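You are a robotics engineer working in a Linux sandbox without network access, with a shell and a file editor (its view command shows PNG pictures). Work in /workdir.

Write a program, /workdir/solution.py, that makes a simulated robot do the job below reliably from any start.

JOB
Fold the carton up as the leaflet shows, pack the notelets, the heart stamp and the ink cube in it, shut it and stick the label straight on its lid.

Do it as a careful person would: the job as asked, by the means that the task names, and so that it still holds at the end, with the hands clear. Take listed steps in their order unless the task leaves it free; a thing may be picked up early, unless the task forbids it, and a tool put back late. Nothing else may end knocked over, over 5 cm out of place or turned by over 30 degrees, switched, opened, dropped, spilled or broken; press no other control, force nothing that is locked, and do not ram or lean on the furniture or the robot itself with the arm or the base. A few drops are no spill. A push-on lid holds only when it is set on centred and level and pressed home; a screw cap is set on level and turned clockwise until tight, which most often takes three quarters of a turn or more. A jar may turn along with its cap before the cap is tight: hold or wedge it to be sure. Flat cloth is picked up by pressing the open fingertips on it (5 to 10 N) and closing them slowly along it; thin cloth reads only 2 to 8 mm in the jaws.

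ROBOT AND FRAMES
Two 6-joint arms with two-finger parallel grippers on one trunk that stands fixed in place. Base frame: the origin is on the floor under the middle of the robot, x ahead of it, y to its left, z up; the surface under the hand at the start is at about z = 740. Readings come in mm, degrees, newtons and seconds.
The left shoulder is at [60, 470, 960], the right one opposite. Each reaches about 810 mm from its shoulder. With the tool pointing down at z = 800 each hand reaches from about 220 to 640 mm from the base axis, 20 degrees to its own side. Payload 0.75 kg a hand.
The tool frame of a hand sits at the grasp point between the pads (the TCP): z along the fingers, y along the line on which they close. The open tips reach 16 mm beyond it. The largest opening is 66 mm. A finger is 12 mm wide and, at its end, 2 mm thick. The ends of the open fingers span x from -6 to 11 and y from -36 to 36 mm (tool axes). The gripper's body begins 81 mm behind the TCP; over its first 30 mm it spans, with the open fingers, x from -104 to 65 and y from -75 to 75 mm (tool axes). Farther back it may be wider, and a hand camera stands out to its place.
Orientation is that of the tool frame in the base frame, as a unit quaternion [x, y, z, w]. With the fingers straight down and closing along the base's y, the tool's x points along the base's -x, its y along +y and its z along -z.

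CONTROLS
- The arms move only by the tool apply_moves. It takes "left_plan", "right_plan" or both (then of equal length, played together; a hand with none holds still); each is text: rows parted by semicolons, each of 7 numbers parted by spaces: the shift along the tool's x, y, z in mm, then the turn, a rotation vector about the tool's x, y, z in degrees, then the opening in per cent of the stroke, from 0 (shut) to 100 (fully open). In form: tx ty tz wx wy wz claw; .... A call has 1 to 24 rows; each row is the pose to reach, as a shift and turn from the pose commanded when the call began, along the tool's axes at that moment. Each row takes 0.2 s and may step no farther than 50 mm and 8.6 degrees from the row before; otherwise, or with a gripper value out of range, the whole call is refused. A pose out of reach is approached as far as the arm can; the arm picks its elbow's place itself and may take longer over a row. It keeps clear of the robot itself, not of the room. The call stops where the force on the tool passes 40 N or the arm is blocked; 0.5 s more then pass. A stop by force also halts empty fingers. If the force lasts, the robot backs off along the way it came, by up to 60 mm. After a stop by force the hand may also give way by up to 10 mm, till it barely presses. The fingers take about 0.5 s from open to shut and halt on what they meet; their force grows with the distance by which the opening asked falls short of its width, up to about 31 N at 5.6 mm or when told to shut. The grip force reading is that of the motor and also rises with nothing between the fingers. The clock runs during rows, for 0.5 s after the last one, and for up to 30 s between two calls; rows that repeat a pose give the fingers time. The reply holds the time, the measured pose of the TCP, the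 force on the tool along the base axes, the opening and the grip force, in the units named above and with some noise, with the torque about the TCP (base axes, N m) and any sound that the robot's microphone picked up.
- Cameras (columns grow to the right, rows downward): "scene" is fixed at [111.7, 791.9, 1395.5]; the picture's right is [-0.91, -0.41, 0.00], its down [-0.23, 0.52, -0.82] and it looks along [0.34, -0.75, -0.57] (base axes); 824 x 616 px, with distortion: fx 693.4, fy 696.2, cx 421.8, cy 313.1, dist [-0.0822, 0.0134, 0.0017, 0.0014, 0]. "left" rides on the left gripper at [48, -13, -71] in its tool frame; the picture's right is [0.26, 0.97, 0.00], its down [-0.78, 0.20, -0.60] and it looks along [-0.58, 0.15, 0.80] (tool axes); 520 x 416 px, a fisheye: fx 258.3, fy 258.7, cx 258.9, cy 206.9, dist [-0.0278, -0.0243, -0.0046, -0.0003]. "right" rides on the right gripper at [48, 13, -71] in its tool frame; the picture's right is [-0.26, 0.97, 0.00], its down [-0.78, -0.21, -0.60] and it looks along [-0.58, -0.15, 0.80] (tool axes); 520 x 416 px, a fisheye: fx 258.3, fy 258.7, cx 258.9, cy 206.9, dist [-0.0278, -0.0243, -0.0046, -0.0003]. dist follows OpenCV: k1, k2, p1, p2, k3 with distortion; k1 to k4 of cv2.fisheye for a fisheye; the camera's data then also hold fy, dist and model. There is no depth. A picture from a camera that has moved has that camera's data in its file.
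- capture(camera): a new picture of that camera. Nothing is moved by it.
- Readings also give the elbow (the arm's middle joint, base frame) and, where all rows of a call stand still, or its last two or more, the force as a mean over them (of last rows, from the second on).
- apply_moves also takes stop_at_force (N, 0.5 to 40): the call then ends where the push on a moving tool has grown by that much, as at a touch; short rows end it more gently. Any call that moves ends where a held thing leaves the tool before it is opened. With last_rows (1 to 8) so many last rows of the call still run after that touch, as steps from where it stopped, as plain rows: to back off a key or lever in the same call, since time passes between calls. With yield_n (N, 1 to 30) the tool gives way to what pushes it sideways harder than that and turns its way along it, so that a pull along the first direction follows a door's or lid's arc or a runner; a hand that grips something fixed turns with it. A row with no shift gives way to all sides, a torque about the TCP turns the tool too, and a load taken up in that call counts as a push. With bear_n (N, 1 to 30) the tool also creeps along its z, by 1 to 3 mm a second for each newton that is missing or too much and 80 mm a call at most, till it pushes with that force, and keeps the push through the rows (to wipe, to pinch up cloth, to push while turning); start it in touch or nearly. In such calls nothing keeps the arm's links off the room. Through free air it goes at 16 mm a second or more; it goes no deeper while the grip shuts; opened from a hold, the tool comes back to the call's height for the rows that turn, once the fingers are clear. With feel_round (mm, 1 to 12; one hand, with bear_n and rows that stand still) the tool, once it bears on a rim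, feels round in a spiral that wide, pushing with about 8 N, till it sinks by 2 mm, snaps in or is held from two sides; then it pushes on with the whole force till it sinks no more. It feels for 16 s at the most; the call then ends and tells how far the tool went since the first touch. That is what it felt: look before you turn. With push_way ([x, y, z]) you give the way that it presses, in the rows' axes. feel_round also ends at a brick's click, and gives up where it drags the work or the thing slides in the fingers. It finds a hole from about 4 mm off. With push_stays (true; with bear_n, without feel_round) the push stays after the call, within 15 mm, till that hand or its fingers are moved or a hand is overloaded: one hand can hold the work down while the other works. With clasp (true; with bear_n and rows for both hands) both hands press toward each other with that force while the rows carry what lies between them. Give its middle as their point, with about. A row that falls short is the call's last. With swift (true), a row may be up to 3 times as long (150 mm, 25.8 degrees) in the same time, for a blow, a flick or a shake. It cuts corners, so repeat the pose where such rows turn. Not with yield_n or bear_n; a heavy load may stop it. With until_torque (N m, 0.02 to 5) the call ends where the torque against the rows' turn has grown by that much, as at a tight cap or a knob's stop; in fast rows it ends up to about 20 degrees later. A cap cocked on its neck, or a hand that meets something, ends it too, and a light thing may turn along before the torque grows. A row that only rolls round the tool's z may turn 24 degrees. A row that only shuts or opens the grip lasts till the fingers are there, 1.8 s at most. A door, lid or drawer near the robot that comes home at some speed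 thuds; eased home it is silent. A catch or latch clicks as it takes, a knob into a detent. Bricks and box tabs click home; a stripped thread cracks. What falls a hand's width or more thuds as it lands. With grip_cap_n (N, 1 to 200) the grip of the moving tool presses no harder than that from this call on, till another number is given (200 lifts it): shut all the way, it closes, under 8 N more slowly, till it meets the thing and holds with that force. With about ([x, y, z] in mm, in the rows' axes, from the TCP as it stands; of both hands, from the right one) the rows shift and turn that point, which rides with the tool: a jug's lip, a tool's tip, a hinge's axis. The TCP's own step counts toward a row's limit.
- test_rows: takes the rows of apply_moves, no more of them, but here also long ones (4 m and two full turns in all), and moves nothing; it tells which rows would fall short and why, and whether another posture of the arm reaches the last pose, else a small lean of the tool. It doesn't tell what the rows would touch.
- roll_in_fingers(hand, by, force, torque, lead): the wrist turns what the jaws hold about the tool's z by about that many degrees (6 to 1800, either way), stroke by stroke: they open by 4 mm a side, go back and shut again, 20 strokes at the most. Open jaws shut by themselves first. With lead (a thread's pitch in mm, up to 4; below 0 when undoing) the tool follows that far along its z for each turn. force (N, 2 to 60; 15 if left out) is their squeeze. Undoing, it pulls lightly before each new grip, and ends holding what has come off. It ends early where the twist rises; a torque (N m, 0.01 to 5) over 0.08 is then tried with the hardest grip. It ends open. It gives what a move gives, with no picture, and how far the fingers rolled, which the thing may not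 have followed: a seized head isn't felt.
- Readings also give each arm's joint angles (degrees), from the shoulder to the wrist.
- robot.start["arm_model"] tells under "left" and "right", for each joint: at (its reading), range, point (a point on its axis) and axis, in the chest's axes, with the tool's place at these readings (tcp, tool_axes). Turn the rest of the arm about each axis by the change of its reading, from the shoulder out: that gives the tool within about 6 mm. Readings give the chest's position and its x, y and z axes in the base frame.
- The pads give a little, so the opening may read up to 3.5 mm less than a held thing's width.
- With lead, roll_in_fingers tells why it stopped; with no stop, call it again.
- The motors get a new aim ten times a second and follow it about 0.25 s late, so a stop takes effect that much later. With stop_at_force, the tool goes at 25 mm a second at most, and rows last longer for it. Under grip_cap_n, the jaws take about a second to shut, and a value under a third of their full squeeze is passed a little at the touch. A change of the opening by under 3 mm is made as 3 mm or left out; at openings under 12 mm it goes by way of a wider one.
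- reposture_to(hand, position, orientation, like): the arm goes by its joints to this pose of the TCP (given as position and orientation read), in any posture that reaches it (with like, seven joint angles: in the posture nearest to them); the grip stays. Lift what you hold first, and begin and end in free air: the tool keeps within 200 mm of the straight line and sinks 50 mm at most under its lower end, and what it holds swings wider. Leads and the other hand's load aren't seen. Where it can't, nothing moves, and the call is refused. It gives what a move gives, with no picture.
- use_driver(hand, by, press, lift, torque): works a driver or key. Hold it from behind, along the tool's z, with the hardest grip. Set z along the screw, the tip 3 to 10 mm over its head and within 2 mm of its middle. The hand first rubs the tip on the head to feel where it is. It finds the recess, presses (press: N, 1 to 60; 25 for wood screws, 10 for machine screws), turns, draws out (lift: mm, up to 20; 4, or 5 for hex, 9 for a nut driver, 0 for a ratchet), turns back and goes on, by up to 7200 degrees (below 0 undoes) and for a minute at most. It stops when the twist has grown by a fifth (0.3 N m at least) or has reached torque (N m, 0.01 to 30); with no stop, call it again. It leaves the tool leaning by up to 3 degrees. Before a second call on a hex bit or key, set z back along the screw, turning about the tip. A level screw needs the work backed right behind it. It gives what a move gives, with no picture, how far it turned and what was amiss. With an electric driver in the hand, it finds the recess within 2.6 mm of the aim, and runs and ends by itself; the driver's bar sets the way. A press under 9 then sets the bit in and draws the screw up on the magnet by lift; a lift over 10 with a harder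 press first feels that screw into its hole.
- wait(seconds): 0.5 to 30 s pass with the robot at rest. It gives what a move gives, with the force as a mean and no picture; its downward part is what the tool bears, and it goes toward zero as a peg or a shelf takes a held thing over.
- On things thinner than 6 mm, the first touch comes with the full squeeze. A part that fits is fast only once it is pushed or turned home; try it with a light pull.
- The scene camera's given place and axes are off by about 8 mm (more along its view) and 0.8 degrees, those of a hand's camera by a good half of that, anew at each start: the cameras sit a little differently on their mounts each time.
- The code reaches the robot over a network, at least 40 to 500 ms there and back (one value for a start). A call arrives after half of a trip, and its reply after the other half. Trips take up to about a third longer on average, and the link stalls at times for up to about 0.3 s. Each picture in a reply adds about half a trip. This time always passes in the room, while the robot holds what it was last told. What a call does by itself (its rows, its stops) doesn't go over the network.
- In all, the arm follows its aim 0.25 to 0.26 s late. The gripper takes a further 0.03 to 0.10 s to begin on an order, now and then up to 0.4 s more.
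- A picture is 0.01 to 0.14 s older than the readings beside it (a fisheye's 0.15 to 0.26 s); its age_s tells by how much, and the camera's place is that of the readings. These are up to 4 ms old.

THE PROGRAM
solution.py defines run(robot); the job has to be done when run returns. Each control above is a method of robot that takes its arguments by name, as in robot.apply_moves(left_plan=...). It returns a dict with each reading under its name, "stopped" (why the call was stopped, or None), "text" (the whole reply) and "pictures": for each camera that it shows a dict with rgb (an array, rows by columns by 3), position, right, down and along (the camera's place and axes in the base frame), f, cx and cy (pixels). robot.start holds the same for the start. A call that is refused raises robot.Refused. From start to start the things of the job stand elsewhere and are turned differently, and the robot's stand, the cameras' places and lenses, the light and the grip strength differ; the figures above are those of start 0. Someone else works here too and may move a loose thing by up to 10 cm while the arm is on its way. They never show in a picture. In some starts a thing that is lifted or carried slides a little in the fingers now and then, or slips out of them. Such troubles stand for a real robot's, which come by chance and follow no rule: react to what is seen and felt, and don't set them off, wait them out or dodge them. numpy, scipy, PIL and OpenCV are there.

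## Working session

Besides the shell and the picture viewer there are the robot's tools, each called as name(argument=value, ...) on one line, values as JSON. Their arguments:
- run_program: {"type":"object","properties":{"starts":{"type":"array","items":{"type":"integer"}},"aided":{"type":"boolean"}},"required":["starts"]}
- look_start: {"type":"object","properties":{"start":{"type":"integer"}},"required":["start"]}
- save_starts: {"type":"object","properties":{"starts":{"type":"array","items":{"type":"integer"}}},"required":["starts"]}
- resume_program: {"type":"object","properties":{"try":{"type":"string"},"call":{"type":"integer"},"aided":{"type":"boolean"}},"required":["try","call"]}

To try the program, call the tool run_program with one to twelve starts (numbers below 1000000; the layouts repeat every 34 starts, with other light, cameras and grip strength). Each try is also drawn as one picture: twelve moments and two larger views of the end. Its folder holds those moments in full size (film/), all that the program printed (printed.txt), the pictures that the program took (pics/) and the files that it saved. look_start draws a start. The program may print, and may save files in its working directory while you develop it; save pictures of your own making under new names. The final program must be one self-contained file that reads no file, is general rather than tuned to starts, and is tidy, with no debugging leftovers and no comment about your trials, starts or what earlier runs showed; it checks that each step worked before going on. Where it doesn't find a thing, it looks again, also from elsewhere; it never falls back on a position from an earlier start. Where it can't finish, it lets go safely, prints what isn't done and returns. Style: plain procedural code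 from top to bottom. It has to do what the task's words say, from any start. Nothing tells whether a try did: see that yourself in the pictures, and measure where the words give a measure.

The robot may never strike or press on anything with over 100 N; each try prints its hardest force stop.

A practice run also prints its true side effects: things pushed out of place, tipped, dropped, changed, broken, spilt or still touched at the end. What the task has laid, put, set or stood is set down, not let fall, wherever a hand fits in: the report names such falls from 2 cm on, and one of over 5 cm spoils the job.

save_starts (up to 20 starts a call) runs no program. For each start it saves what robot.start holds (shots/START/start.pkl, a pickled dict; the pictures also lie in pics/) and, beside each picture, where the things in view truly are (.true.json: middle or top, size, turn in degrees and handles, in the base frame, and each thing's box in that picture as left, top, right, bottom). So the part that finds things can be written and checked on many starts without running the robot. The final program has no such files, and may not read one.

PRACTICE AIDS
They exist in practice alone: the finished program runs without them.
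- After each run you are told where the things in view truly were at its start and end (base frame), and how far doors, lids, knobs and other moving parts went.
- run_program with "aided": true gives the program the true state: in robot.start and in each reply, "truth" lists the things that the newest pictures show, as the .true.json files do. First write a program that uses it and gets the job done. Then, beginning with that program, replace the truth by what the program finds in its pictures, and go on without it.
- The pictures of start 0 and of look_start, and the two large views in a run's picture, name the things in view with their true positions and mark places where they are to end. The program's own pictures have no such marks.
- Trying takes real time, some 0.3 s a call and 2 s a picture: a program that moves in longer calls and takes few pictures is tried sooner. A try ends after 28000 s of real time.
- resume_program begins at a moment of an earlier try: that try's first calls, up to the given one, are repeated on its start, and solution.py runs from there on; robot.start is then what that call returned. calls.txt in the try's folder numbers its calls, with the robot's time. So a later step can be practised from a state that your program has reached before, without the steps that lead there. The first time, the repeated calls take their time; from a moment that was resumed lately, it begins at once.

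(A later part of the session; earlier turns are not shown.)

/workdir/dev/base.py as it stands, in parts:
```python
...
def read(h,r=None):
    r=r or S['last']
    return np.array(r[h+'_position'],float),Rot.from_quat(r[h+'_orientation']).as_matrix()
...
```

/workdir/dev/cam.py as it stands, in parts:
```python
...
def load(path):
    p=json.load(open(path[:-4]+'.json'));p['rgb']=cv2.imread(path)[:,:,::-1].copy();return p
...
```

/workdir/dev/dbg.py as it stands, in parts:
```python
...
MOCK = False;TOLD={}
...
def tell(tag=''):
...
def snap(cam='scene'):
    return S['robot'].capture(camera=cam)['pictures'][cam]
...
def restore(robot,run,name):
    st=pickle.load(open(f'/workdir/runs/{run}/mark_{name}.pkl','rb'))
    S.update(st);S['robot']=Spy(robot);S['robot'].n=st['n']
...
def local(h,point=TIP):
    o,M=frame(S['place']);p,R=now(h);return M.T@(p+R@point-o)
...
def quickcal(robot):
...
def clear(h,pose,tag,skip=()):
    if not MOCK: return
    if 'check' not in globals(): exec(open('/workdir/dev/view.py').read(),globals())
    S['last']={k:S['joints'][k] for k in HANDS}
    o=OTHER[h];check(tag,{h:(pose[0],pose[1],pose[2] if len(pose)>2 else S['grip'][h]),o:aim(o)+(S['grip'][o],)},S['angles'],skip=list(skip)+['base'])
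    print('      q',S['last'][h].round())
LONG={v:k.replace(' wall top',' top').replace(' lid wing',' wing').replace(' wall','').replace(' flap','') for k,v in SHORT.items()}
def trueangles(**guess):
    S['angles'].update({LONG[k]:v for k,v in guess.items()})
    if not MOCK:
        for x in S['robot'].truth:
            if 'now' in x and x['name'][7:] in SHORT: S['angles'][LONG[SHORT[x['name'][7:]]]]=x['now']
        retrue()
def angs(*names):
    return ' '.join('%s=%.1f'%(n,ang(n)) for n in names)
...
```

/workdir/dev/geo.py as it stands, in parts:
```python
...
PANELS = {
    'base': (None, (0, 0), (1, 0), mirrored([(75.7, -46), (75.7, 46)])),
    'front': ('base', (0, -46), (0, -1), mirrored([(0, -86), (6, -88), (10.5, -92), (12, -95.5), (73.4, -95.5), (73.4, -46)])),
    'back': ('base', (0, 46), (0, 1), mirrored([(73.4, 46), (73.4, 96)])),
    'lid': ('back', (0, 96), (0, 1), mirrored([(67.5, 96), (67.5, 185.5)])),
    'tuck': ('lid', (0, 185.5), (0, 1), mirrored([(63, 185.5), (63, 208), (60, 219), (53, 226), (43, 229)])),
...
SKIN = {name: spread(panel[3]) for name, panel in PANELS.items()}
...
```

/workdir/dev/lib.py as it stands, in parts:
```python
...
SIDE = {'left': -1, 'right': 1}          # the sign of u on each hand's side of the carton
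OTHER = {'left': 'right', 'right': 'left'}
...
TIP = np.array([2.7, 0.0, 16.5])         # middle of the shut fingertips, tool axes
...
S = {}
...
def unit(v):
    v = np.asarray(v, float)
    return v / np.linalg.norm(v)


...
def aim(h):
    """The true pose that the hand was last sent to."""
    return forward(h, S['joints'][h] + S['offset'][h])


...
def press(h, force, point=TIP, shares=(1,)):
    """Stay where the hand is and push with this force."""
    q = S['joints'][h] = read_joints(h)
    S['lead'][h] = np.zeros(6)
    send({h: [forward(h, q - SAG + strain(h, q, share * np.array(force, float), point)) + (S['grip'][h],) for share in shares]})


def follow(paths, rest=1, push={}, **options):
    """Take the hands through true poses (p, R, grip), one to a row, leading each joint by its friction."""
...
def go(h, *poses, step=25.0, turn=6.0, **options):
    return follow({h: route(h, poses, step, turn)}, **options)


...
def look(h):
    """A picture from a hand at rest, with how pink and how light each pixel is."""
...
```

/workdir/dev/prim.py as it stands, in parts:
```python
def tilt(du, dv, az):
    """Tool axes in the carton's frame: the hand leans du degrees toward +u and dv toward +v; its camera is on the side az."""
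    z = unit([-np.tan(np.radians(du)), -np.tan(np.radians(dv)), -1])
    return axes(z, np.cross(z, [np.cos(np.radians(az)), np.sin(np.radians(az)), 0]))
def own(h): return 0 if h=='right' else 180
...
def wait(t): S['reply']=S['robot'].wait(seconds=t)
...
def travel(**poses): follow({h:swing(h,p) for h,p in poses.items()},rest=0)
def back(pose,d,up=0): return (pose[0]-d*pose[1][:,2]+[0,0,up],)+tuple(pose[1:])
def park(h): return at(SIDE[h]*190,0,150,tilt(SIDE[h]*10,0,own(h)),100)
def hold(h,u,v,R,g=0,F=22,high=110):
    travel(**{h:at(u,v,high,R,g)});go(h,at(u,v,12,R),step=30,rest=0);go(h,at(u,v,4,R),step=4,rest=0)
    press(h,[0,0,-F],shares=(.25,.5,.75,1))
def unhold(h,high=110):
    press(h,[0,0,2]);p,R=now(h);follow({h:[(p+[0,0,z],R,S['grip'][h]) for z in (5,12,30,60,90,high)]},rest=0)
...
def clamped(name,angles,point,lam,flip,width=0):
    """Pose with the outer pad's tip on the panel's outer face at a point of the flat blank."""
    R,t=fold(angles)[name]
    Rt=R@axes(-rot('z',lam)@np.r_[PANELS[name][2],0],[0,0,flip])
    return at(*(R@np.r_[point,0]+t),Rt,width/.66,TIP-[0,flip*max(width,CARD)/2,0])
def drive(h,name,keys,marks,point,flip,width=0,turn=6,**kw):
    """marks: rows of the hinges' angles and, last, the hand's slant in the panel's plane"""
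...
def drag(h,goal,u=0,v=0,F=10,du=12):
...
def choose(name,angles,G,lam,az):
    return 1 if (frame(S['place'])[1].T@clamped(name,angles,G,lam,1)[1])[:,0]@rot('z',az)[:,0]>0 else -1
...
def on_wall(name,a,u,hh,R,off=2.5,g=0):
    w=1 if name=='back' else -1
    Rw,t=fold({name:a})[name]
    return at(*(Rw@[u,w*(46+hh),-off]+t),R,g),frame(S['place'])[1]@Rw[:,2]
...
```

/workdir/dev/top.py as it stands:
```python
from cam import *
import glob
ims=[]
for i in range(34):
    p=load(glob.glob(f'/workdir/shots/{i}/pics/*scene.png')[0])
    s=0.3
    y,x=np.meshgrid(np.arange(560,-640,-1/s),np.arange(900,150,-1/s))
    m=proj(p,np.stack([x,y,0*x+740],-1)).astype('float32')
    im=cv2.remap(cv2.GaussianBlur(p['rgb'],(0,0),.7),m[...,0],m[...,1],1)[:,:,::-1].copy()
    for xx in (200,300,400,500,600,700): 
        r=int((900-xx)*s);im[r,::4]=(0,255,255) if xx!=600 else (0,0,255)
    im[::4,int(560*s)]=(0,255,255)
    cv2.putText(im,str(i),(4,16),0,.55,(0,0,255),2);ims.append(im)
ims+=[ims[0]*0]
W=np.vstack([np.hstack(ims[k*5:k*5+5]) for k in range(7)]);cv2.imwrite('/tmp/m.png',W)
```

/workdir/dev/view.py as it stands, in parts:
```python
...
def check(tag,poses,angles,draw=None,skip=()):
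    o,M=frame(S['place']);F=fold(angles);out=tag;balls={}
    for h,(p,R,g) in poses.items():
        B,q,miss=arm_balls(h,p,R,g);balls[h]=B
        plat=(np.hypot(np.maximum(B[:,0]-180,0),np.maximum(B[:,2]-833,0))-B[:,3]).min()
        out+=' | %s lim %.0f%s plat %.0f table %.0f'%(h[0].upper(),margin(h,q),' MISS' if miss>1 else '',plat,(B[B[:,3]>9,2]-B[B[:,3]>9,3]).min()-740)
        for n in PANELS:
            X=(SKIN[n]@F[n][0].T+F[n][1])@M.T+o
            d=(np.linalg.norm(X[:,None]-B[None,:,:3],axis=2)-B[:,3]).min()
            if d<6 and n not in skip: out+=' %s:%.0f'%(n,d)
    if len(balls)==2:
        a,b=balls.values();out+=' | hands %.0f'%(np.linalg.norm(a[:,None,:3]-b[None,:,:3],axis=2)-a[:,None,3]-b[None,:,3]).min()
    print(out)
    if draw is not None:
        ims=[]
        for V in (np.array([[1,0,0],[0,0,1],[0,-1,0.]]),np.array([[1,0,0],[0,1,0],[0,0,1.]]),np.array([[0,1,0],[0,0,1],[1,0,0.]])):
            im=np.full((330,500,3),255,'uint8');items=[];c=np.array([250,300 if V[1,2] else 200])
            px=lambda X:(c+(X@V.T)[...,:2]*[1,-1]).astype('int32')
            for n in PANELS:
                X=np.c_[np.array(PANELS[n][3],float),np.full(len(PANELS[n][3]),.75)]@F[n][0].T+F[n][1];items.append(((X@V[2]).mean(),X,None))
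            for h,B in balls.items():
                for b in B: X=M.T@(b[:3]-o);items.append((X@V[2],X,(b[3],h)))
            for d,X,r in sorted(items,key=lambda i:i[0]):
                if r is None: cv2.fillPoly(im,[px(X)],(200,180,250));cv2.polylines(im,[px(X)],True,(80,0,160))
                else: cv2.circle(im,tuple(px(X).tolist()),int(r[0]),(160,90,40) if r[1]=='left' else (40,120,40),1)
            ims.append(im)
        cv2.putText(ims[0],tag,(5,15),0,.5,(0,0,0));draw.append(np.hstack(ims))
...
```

```bash
cd /workdir/dev; python3 top.py; python3 - <<'E'
import json,glob,pickle
D={}
for n in range(34):
    T={}
    for f in glob.glob(f'/workdir/shots/{n}/pics/*.true.json'):
        j=json.load(open(f));j=j['things'] if isinstance(j,dict) and 'things' in j else j
        for t in j: T[t['name']]=t
    D[n]=T
    g=lambda k:'%4d %4d %4d'%(*T[k]['centre'][:2],T[k]['yaw']) if k in T else '      -       '
    print('%2d'%n,'|'.join(g(k) for k in('carton','gift box parts board','label','label feeder','notelets','heart stamp','ink cube')))
pickle.dump(D,open('truth.pkl','wb'))
E
```

```text
 0  304   48  -75| 489 -269   99| 405  385  -53|      -       | 573 -256  103| 482 -260   92| 406 -288  105
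 1  343  -11 -101|      -       | 391  384  -68|      -       | 610 -423   49| 553 -353   38| 486 -307   51
 2  336   22  -76|      -       | 336  293 -118|      -       | 473 -409   94| 383 -399   83| 303 -415   96
 3  303  -58 -113|      -       | 349  261  -70| 394  277  -70| 409 -346  -75| 499 -338  -86| 575 -308  -73
 4  390   46 -122| 502 -399  -70| 399  310 -108|      -       | 422 -428  -66| 510 -407  -77| 581 -366  -64
 5  313  -90  -58| 373 -382 -101| 315  208  -99|      -       | 290 -366  -97| 376 -393 -108| 458 -393  -95
 6  322  152  -78|      -       | 357  411  -53|      -       | 439 -303   73| 359 -261   62| 279 -245   75
 7  284   89 -101| 419 -318  -66| 342  361 -101|      -       | 341 -352  -62| 427 -325  -73| 495 -279  -60
 8  312  -17  -61| 354 -306  -12| 384  374 -121|      -       | 337 -389   -8| 365 -303  -19| 367 -222   -6
 9  418 -133 -114| 427 -431  175| 411  299  -76|      -       | 434 -346  179| 416 -435  168| 424 -516 -179
10  375  -50  -90|      -       | 340  271  -97|      -       | 627 -428   79| 543 -394   68| 462 -387   81
11  362   33  -90|      -       | 378  384 -123|      -       | 407 -319  -87| 497 -330  -98| 577 -316  -85
12  387  -72  -87|      -       | 337  250  -62|      -       | 373 -398 -153| 399 -484 -164| 444 -552 -151
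13  366  -27  -68| 312 -306 -173| 346  416 -120|      -       | 302 -222 -169| 303 -312 -180| 328 -389 -167
14  353  -37  -92|      -       | 391  210  -79|      -       | 484 -408  128| 404 -450  117| 346 -507  130
15  310   68 -104|      -       | 378  290  -54| 417  319  -54| 317 -225  -92| 405 -245 -103| 486 -238  -90
16  351   64  -72| 385 -254  -94| 341  370  -66|      -       | 301 -247  -90| 390 -264 -101| 471 -255  -88
17  330  -12 -121| 407 -377  -85| 290  323  -88|      -       | 322 -383  -81| 412 -386  -92| 491 -365  -79
18  399   33  -63|      -       | 427  368  -75|      -       | 564 -333   11| 562 -243    0| 537 -166   13
19  275   44 -113| 348 -378  136| 349  287 -120|      -       | 408 -317  140| 338 -374  129| 292 -442  142
20  321 -171 -112|      -       | 347  222 -104|      -       | 500 -455  116| 412 -479  105| 344 -523  118
21  347   53 -103|      -       | 438  456  -95|      -       | 422 -402  -22| 470 -325  -33| 492 -247  -20
22  246  -97 -100| 355 -465 -124| 311  179  -79|      -       | 285 -417 -120| 353 -476 -131| 428 -509 -118
23  319   20 -100|      -       | 296  391  -77|      -       | 369 -329 -101| 454 -362 -112| 535 -368  -99
24  416  -32 -114| 492 -370  169| 427  351 -114|      -       | 508 -286  173| 481 -373  162| 481 -454  175
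25  361   59  -99| 461 -276  -80| 430  328  -79|      -       | 378 -291  -76| 468 -285  -87| 544 -256  -74
26  403   61 -115|      -       | 477  402  -92|      -       | 562 -296  -90| 651 -312 -101| 732 -303  -88
27  319  -16  -95|      -       | 325  280 -103|      -       | 455 -362  137| 382 -417  126| 335 -483  139
28  359   87  -92|      -       | 383  363  -93|      -       | 430 -310  -59| 514 -278  -70| 579 -228  -57
29  436 -126 -106| 553 -458  -88| 441  240  -77|      -       | 468 -461  -84| 558 -468  -95| 637 -450  -82
30  259  106  -78|      -       | 345  430 -100|      -       | 563 -322   78| 479 -287   67| 398 -280   80
31  363   65 -106|      -       | 402  399  -60|      -       | 319 -192  -67| 408 -172  -78| 478 -131  -65
32  341   63 -100|      -       | 363  347  -97|      -       | 334 -409  -51| 414 -365  -62| 470 -307  -49
33  330 -121  -61| 360 -396  105| 300  298  -71|      -       | 442 -373  109| 352 -387   98| 279 -423  111
```

View /tmp/m.png

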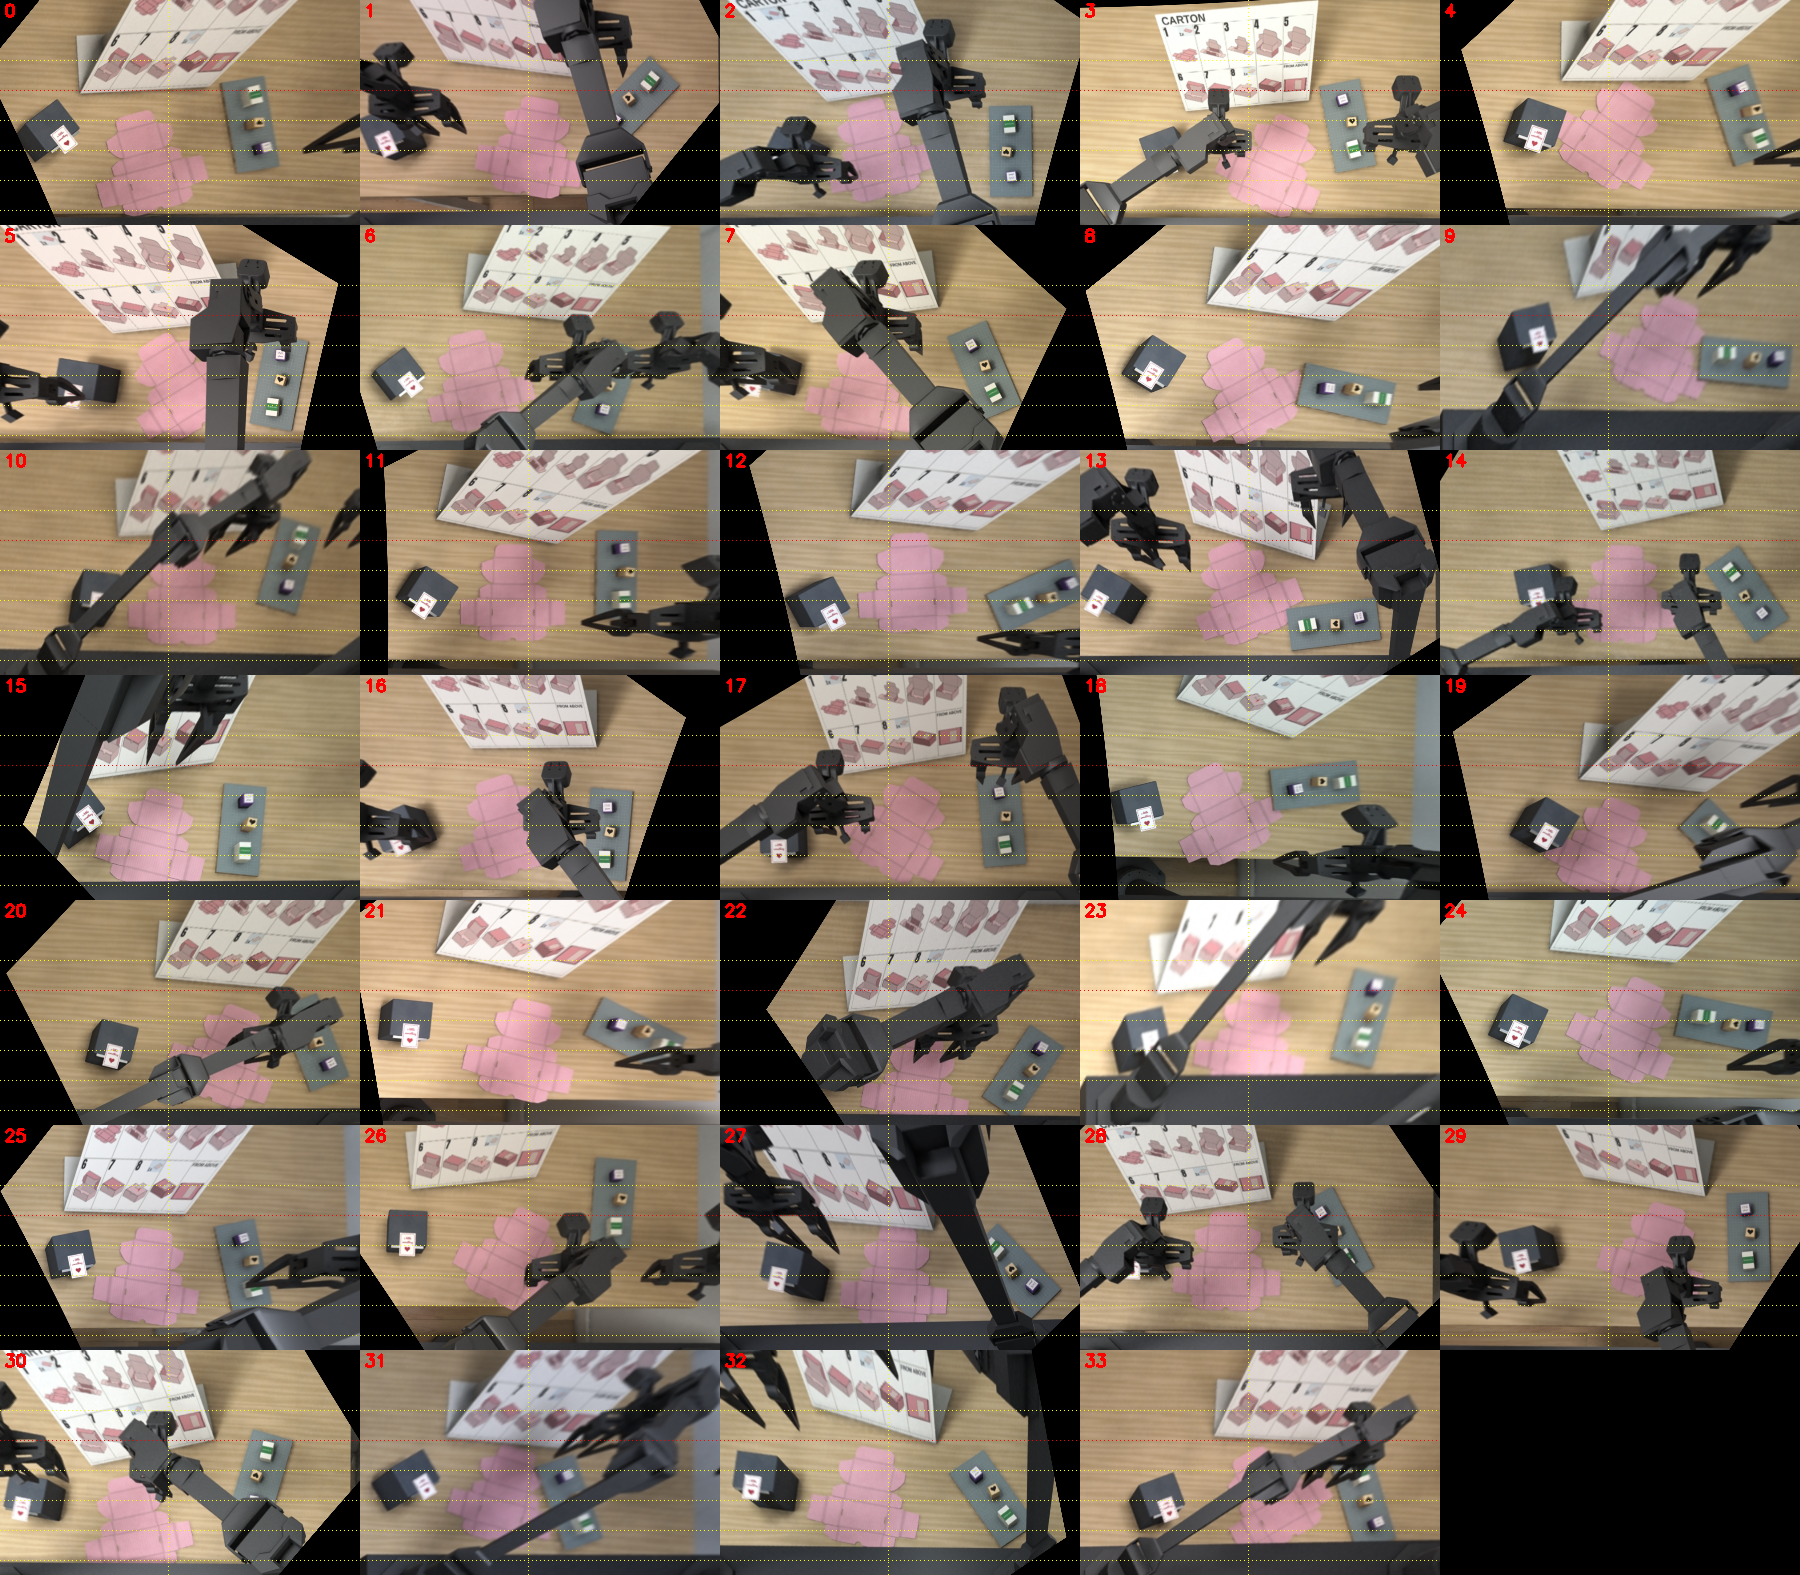

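```bash
cd /workdir/dev; cat >> dbg.py <<'E'
def seen(tag,cams=('left','right','scene'),parked=True):
    """pictures for the tracker, with all the truth"""
    if parked: travel(left=park('left'),right=park('right'));wait(.5)
    T={};pics=[]
    for c in cams:
        if c=='scene': snap()
        else: pics.append({k:v for k,v in look(c).items() if k not in('pink','light')})
        T.update({t['name']:t for t in S['robot'].truth})
    S['robot'].truth=list(T.values());trueangles()
    if not MOCK: pickle.dump(dict(pics=pics,truth=T,place=S['place'],angles=S['angles']),open('seen_%s.pkl'%tag,'wb'))
    tell(tag)
E
python3 - <<'E'
s=open('/workdir/dev/view.py').read()
s=s.replace("""        for n in PANELS:
            X=(SKIN""","""        low=B[B[:,2]-B[:,3]<822];out+=' out %.0f reach %.0f'%((SIDE[h]*((low[:,:3]-o)@M)[:,0]+low[:,3]).max() if len(low) else 0,q[2])
        for n in PANELS:
            X=(SKIN""",1)
open('/workdir/dev/view.py','w').write(s)
s=open('/workdir/dev/dbg.py').read()
s=s.replace("""    print('      q',S['last'][h].round())\n""","")
open('/workdir/dev/dbg.py','w').write(s)
s=open('/workdir/dev/view.py').read()
s=s.replace("""' out %.0f reach %.0f'%(""","""' out %.0f q%s'%(""").replace("else 0,q[2])","else 0,' '.join('%.0f'%x for x in q[2:]))")
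open('/workdir/dev/view.py','w').write(s)
E
cat > prim2.py <<'E'

def hold_flap(h): hold(h,SIDE[h]*130,0,tilt(SIDE[h]*20,0,own(h)),100)
def hold_base(h): hold(h,SIDE[h]*22,0,tilt(SIDE[h]*34,0,own(OTHER[h])))
def set_back(h,goal=155):
    s=SIDE[h];A=S['angles'];G=(s*25,170);lam=-s*15;keys=['back','lid'];A.setdefault('lid',0)
    flip=choose('lid',A,G,lam,own(h));b,l=A['back'],A['lid']
    p,R,_=clamped('lid',A,G,lam,flip)
    travel(**{h:back((p,R,100),85)});clear(h,aim(h),'over');go(h,(p,R),step=20,rest=0)
    go(h,(p,R,0),rest=3,grip_cap_n=200);tell('shut')
    drive(h,'lid',keys,[(b,l,lam),(90,0,lam)],G,flip,rest=0)
    press(h,[0,0,-6]);top=local(h);tell('upright')
    drive(h,'lid',keys,[(90,0,lam),(125,-35,lam)],G,flip,rest=0,push={h:([0,0,-7],TIP)},turn=8);snap(h);tell('125')
    F=12
    drive(h,'lid',keys,[(125,-35,lam),(goal,90-goal,lam)],G,flip,rest=1,push={h:([0,0,-F],TIP)},turn=8)
    for i in range(4):
        a=180-np.degrees(np.arcsin(np.clip(1-(top[2]-local(h)[2])/50,0,1)));snap(h);tell('F %.1f angle %.1f'%(F,a));print(angs('B','lid'))
        F+=np.clip(.9*(goal-a),-5,6)*(not MOCK)
        follow({h:[aim(h)+(0,)]*4},push={h:([0,0,-F],TIP)})
    drive(h,'lid',keys,[(goal,90-goal,lam),(89,-34,lam)],G,flip,rest=1,turn=9)
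    go(h,aim(h)+(50,),rest=2);go(h,back(aim(h),75),rest=0)
def set_front(h,goal=153):
    s=SIDE[h];a=S['angles']['front'];R=tilt(s*15,-14,own(h));u=s*30
    P=lambda a:on_wall('front',a,u,38,R,1.5)
    travel(**{h:back(P(a-22)[0],0,70)});go(h,P(a-22)[0],step=20,rest=0)
    follow({h:[P(x)[0] for x in np.linspace(a-15,125,9)]},push={h:(1.5*P(100)[1],TIP)},rest=0);tell('125')
    F=9;way=unit(P(goal)[1]+[0,0,-1])
    follow({h:[P(x)[0] for x in np.linspace(132,goal,4)]},push={h:(F*way,TIP)})
    for i in range(4):
        t=local(h);a=np.degrees(np.arctan2(t[2]-.75,-46-t[1]))+1;snap(h);tell('F %.1f angle %.1f'%(F,a));print(angs('F'))
        F+=np.clip(.9*(goal-a),-5,6)*(not MOCK)
        follow({h:[aim(h)+(0,)]*4},push={h:(F*way,TIP)})
    follow({h:[P(x)[0] for x in np.linspace(goal,68,9)[1:]]},rest=0);go(h,back(aim(h),0,70),rest=0)
def ear(h,w,goal=150):
    s=SIDE[h];name={1:'back',-1:'front'}[w];ear='%s %s ear'%(h,name)
    A=S['angles'];G=(s*(101 if w>0 else 99),w*69);lam=s*w*(60 if w>0 else 85);a=A[name];e=A.get(ear,0)
    flip=choose(ear,A,G,lam,own(h) if w>0 else 180-own(h))
    p,R,_=clamped(ear,A,G,lam,flip)
    travel(**{h:back((p,R,40),70)});clear(h,aim(h),'over');go(h,(p,R),step=18,rest=0);clear(h,aim(h),'at')
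    go(h,(p,R,0),rest=3,grip_cap_n=14);tell('shut')
    drive(h,ear,[name,ear],[(a,e,lam),(89,45,lam),(89,100,lam),(89,goal,lam)],G,flip,rest=0,turn=8);snap(h)
    wait(4);tell('held')
    drive(h,ear,[name,ear],[(89,goal,lam),(89,90,lam)],G,flip,turn=8)
    p,R=aim(h);go(h,(p,R,25),rest=2,grip_cap_n=200);go(h,back((p,R),70),rest=0);snap(h);tell('free')
E
sed -i 's/dbg.py prim.py/dbg.py prim.py prim2.py/' b
cat > e20.py <<'E'
def run(robot):
    if MOCK: quickcal(robot);S['place']=np.array([355,57,-90.]);globals()['retrue']=lambda:0;S['angles']={};trueangles(F=72,B=55,Lfe=7,Lbe=11)
    else: restore(robot,'023_start11','walls')
    seen('w0')
    hold_flap('right');set_back('left');set_front('left');trueangles(F=89)
    travel(left=park('left'));seen('w1',('left','scene'),False)
    ear('left',-1);ear('left',1);unhold('right');seen('e2')
    drag('left',(352,10,-90),-130,0);hold_flap('left');ear('right',-1);ear('right',1);unhold('left');seen('e4')
E
./b e20.py 11 100 | grep -v "^\[\|^[FB]="
```

```text
calibration [0. 0. 0. 0. 0. 0. 0. 0. 0. 0. 0. 0. 0. 0. 0. 0. 0. 0. 0. 0. 0. 0. 0. 0. 0. 0. 0.] 0
MARK cal call 19
Traceback (most recent call last):
  File "/workdir/dev/mock.py", line 48, in <module>
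    m=Mock(n,mod);mod.run(m);print('start',n,'time %.0f calls %d'%(m.t,m.calls))
                  ~~~~~~~^^^
  File "/workdir/solution.py", line 839, in run
    hold_flap('right');set_back('left');set_front('left');trueangles(F=89)
                       ~~~~~~~~^^^^^^^^
  File "/workdir/solution.py", line 799, in set_back
    travel(**{h:back((p,R,100),85)});clear(h,aim(h),'over');go(h,(p,R),step=20,rest=0)
    ~~~~~~^^^^^^^^^^^^^^^^^^^^^^^^^^
  File "/workdir/solution.py", line 588, in travel
    def travel(**poses): follow({h:swing(h,p) for h,p in poses.items()},rest=0)
                                   ~~~~~^^^^^
  File "/workdir/solution.py", line 585, in swing
    if miss>1: raise Failed('the %s hand does not reach %s'%(h,np.round(pose[0])))
               ^^^^^^^^^^^^^^^^^^^^^^^^^^^^^^^^^^^^^^^^^^^^^^^^^^^^^^^^^^^^^^^^^^^
sol.Failed: the left hand does not reach [529. 106. 923.]
```

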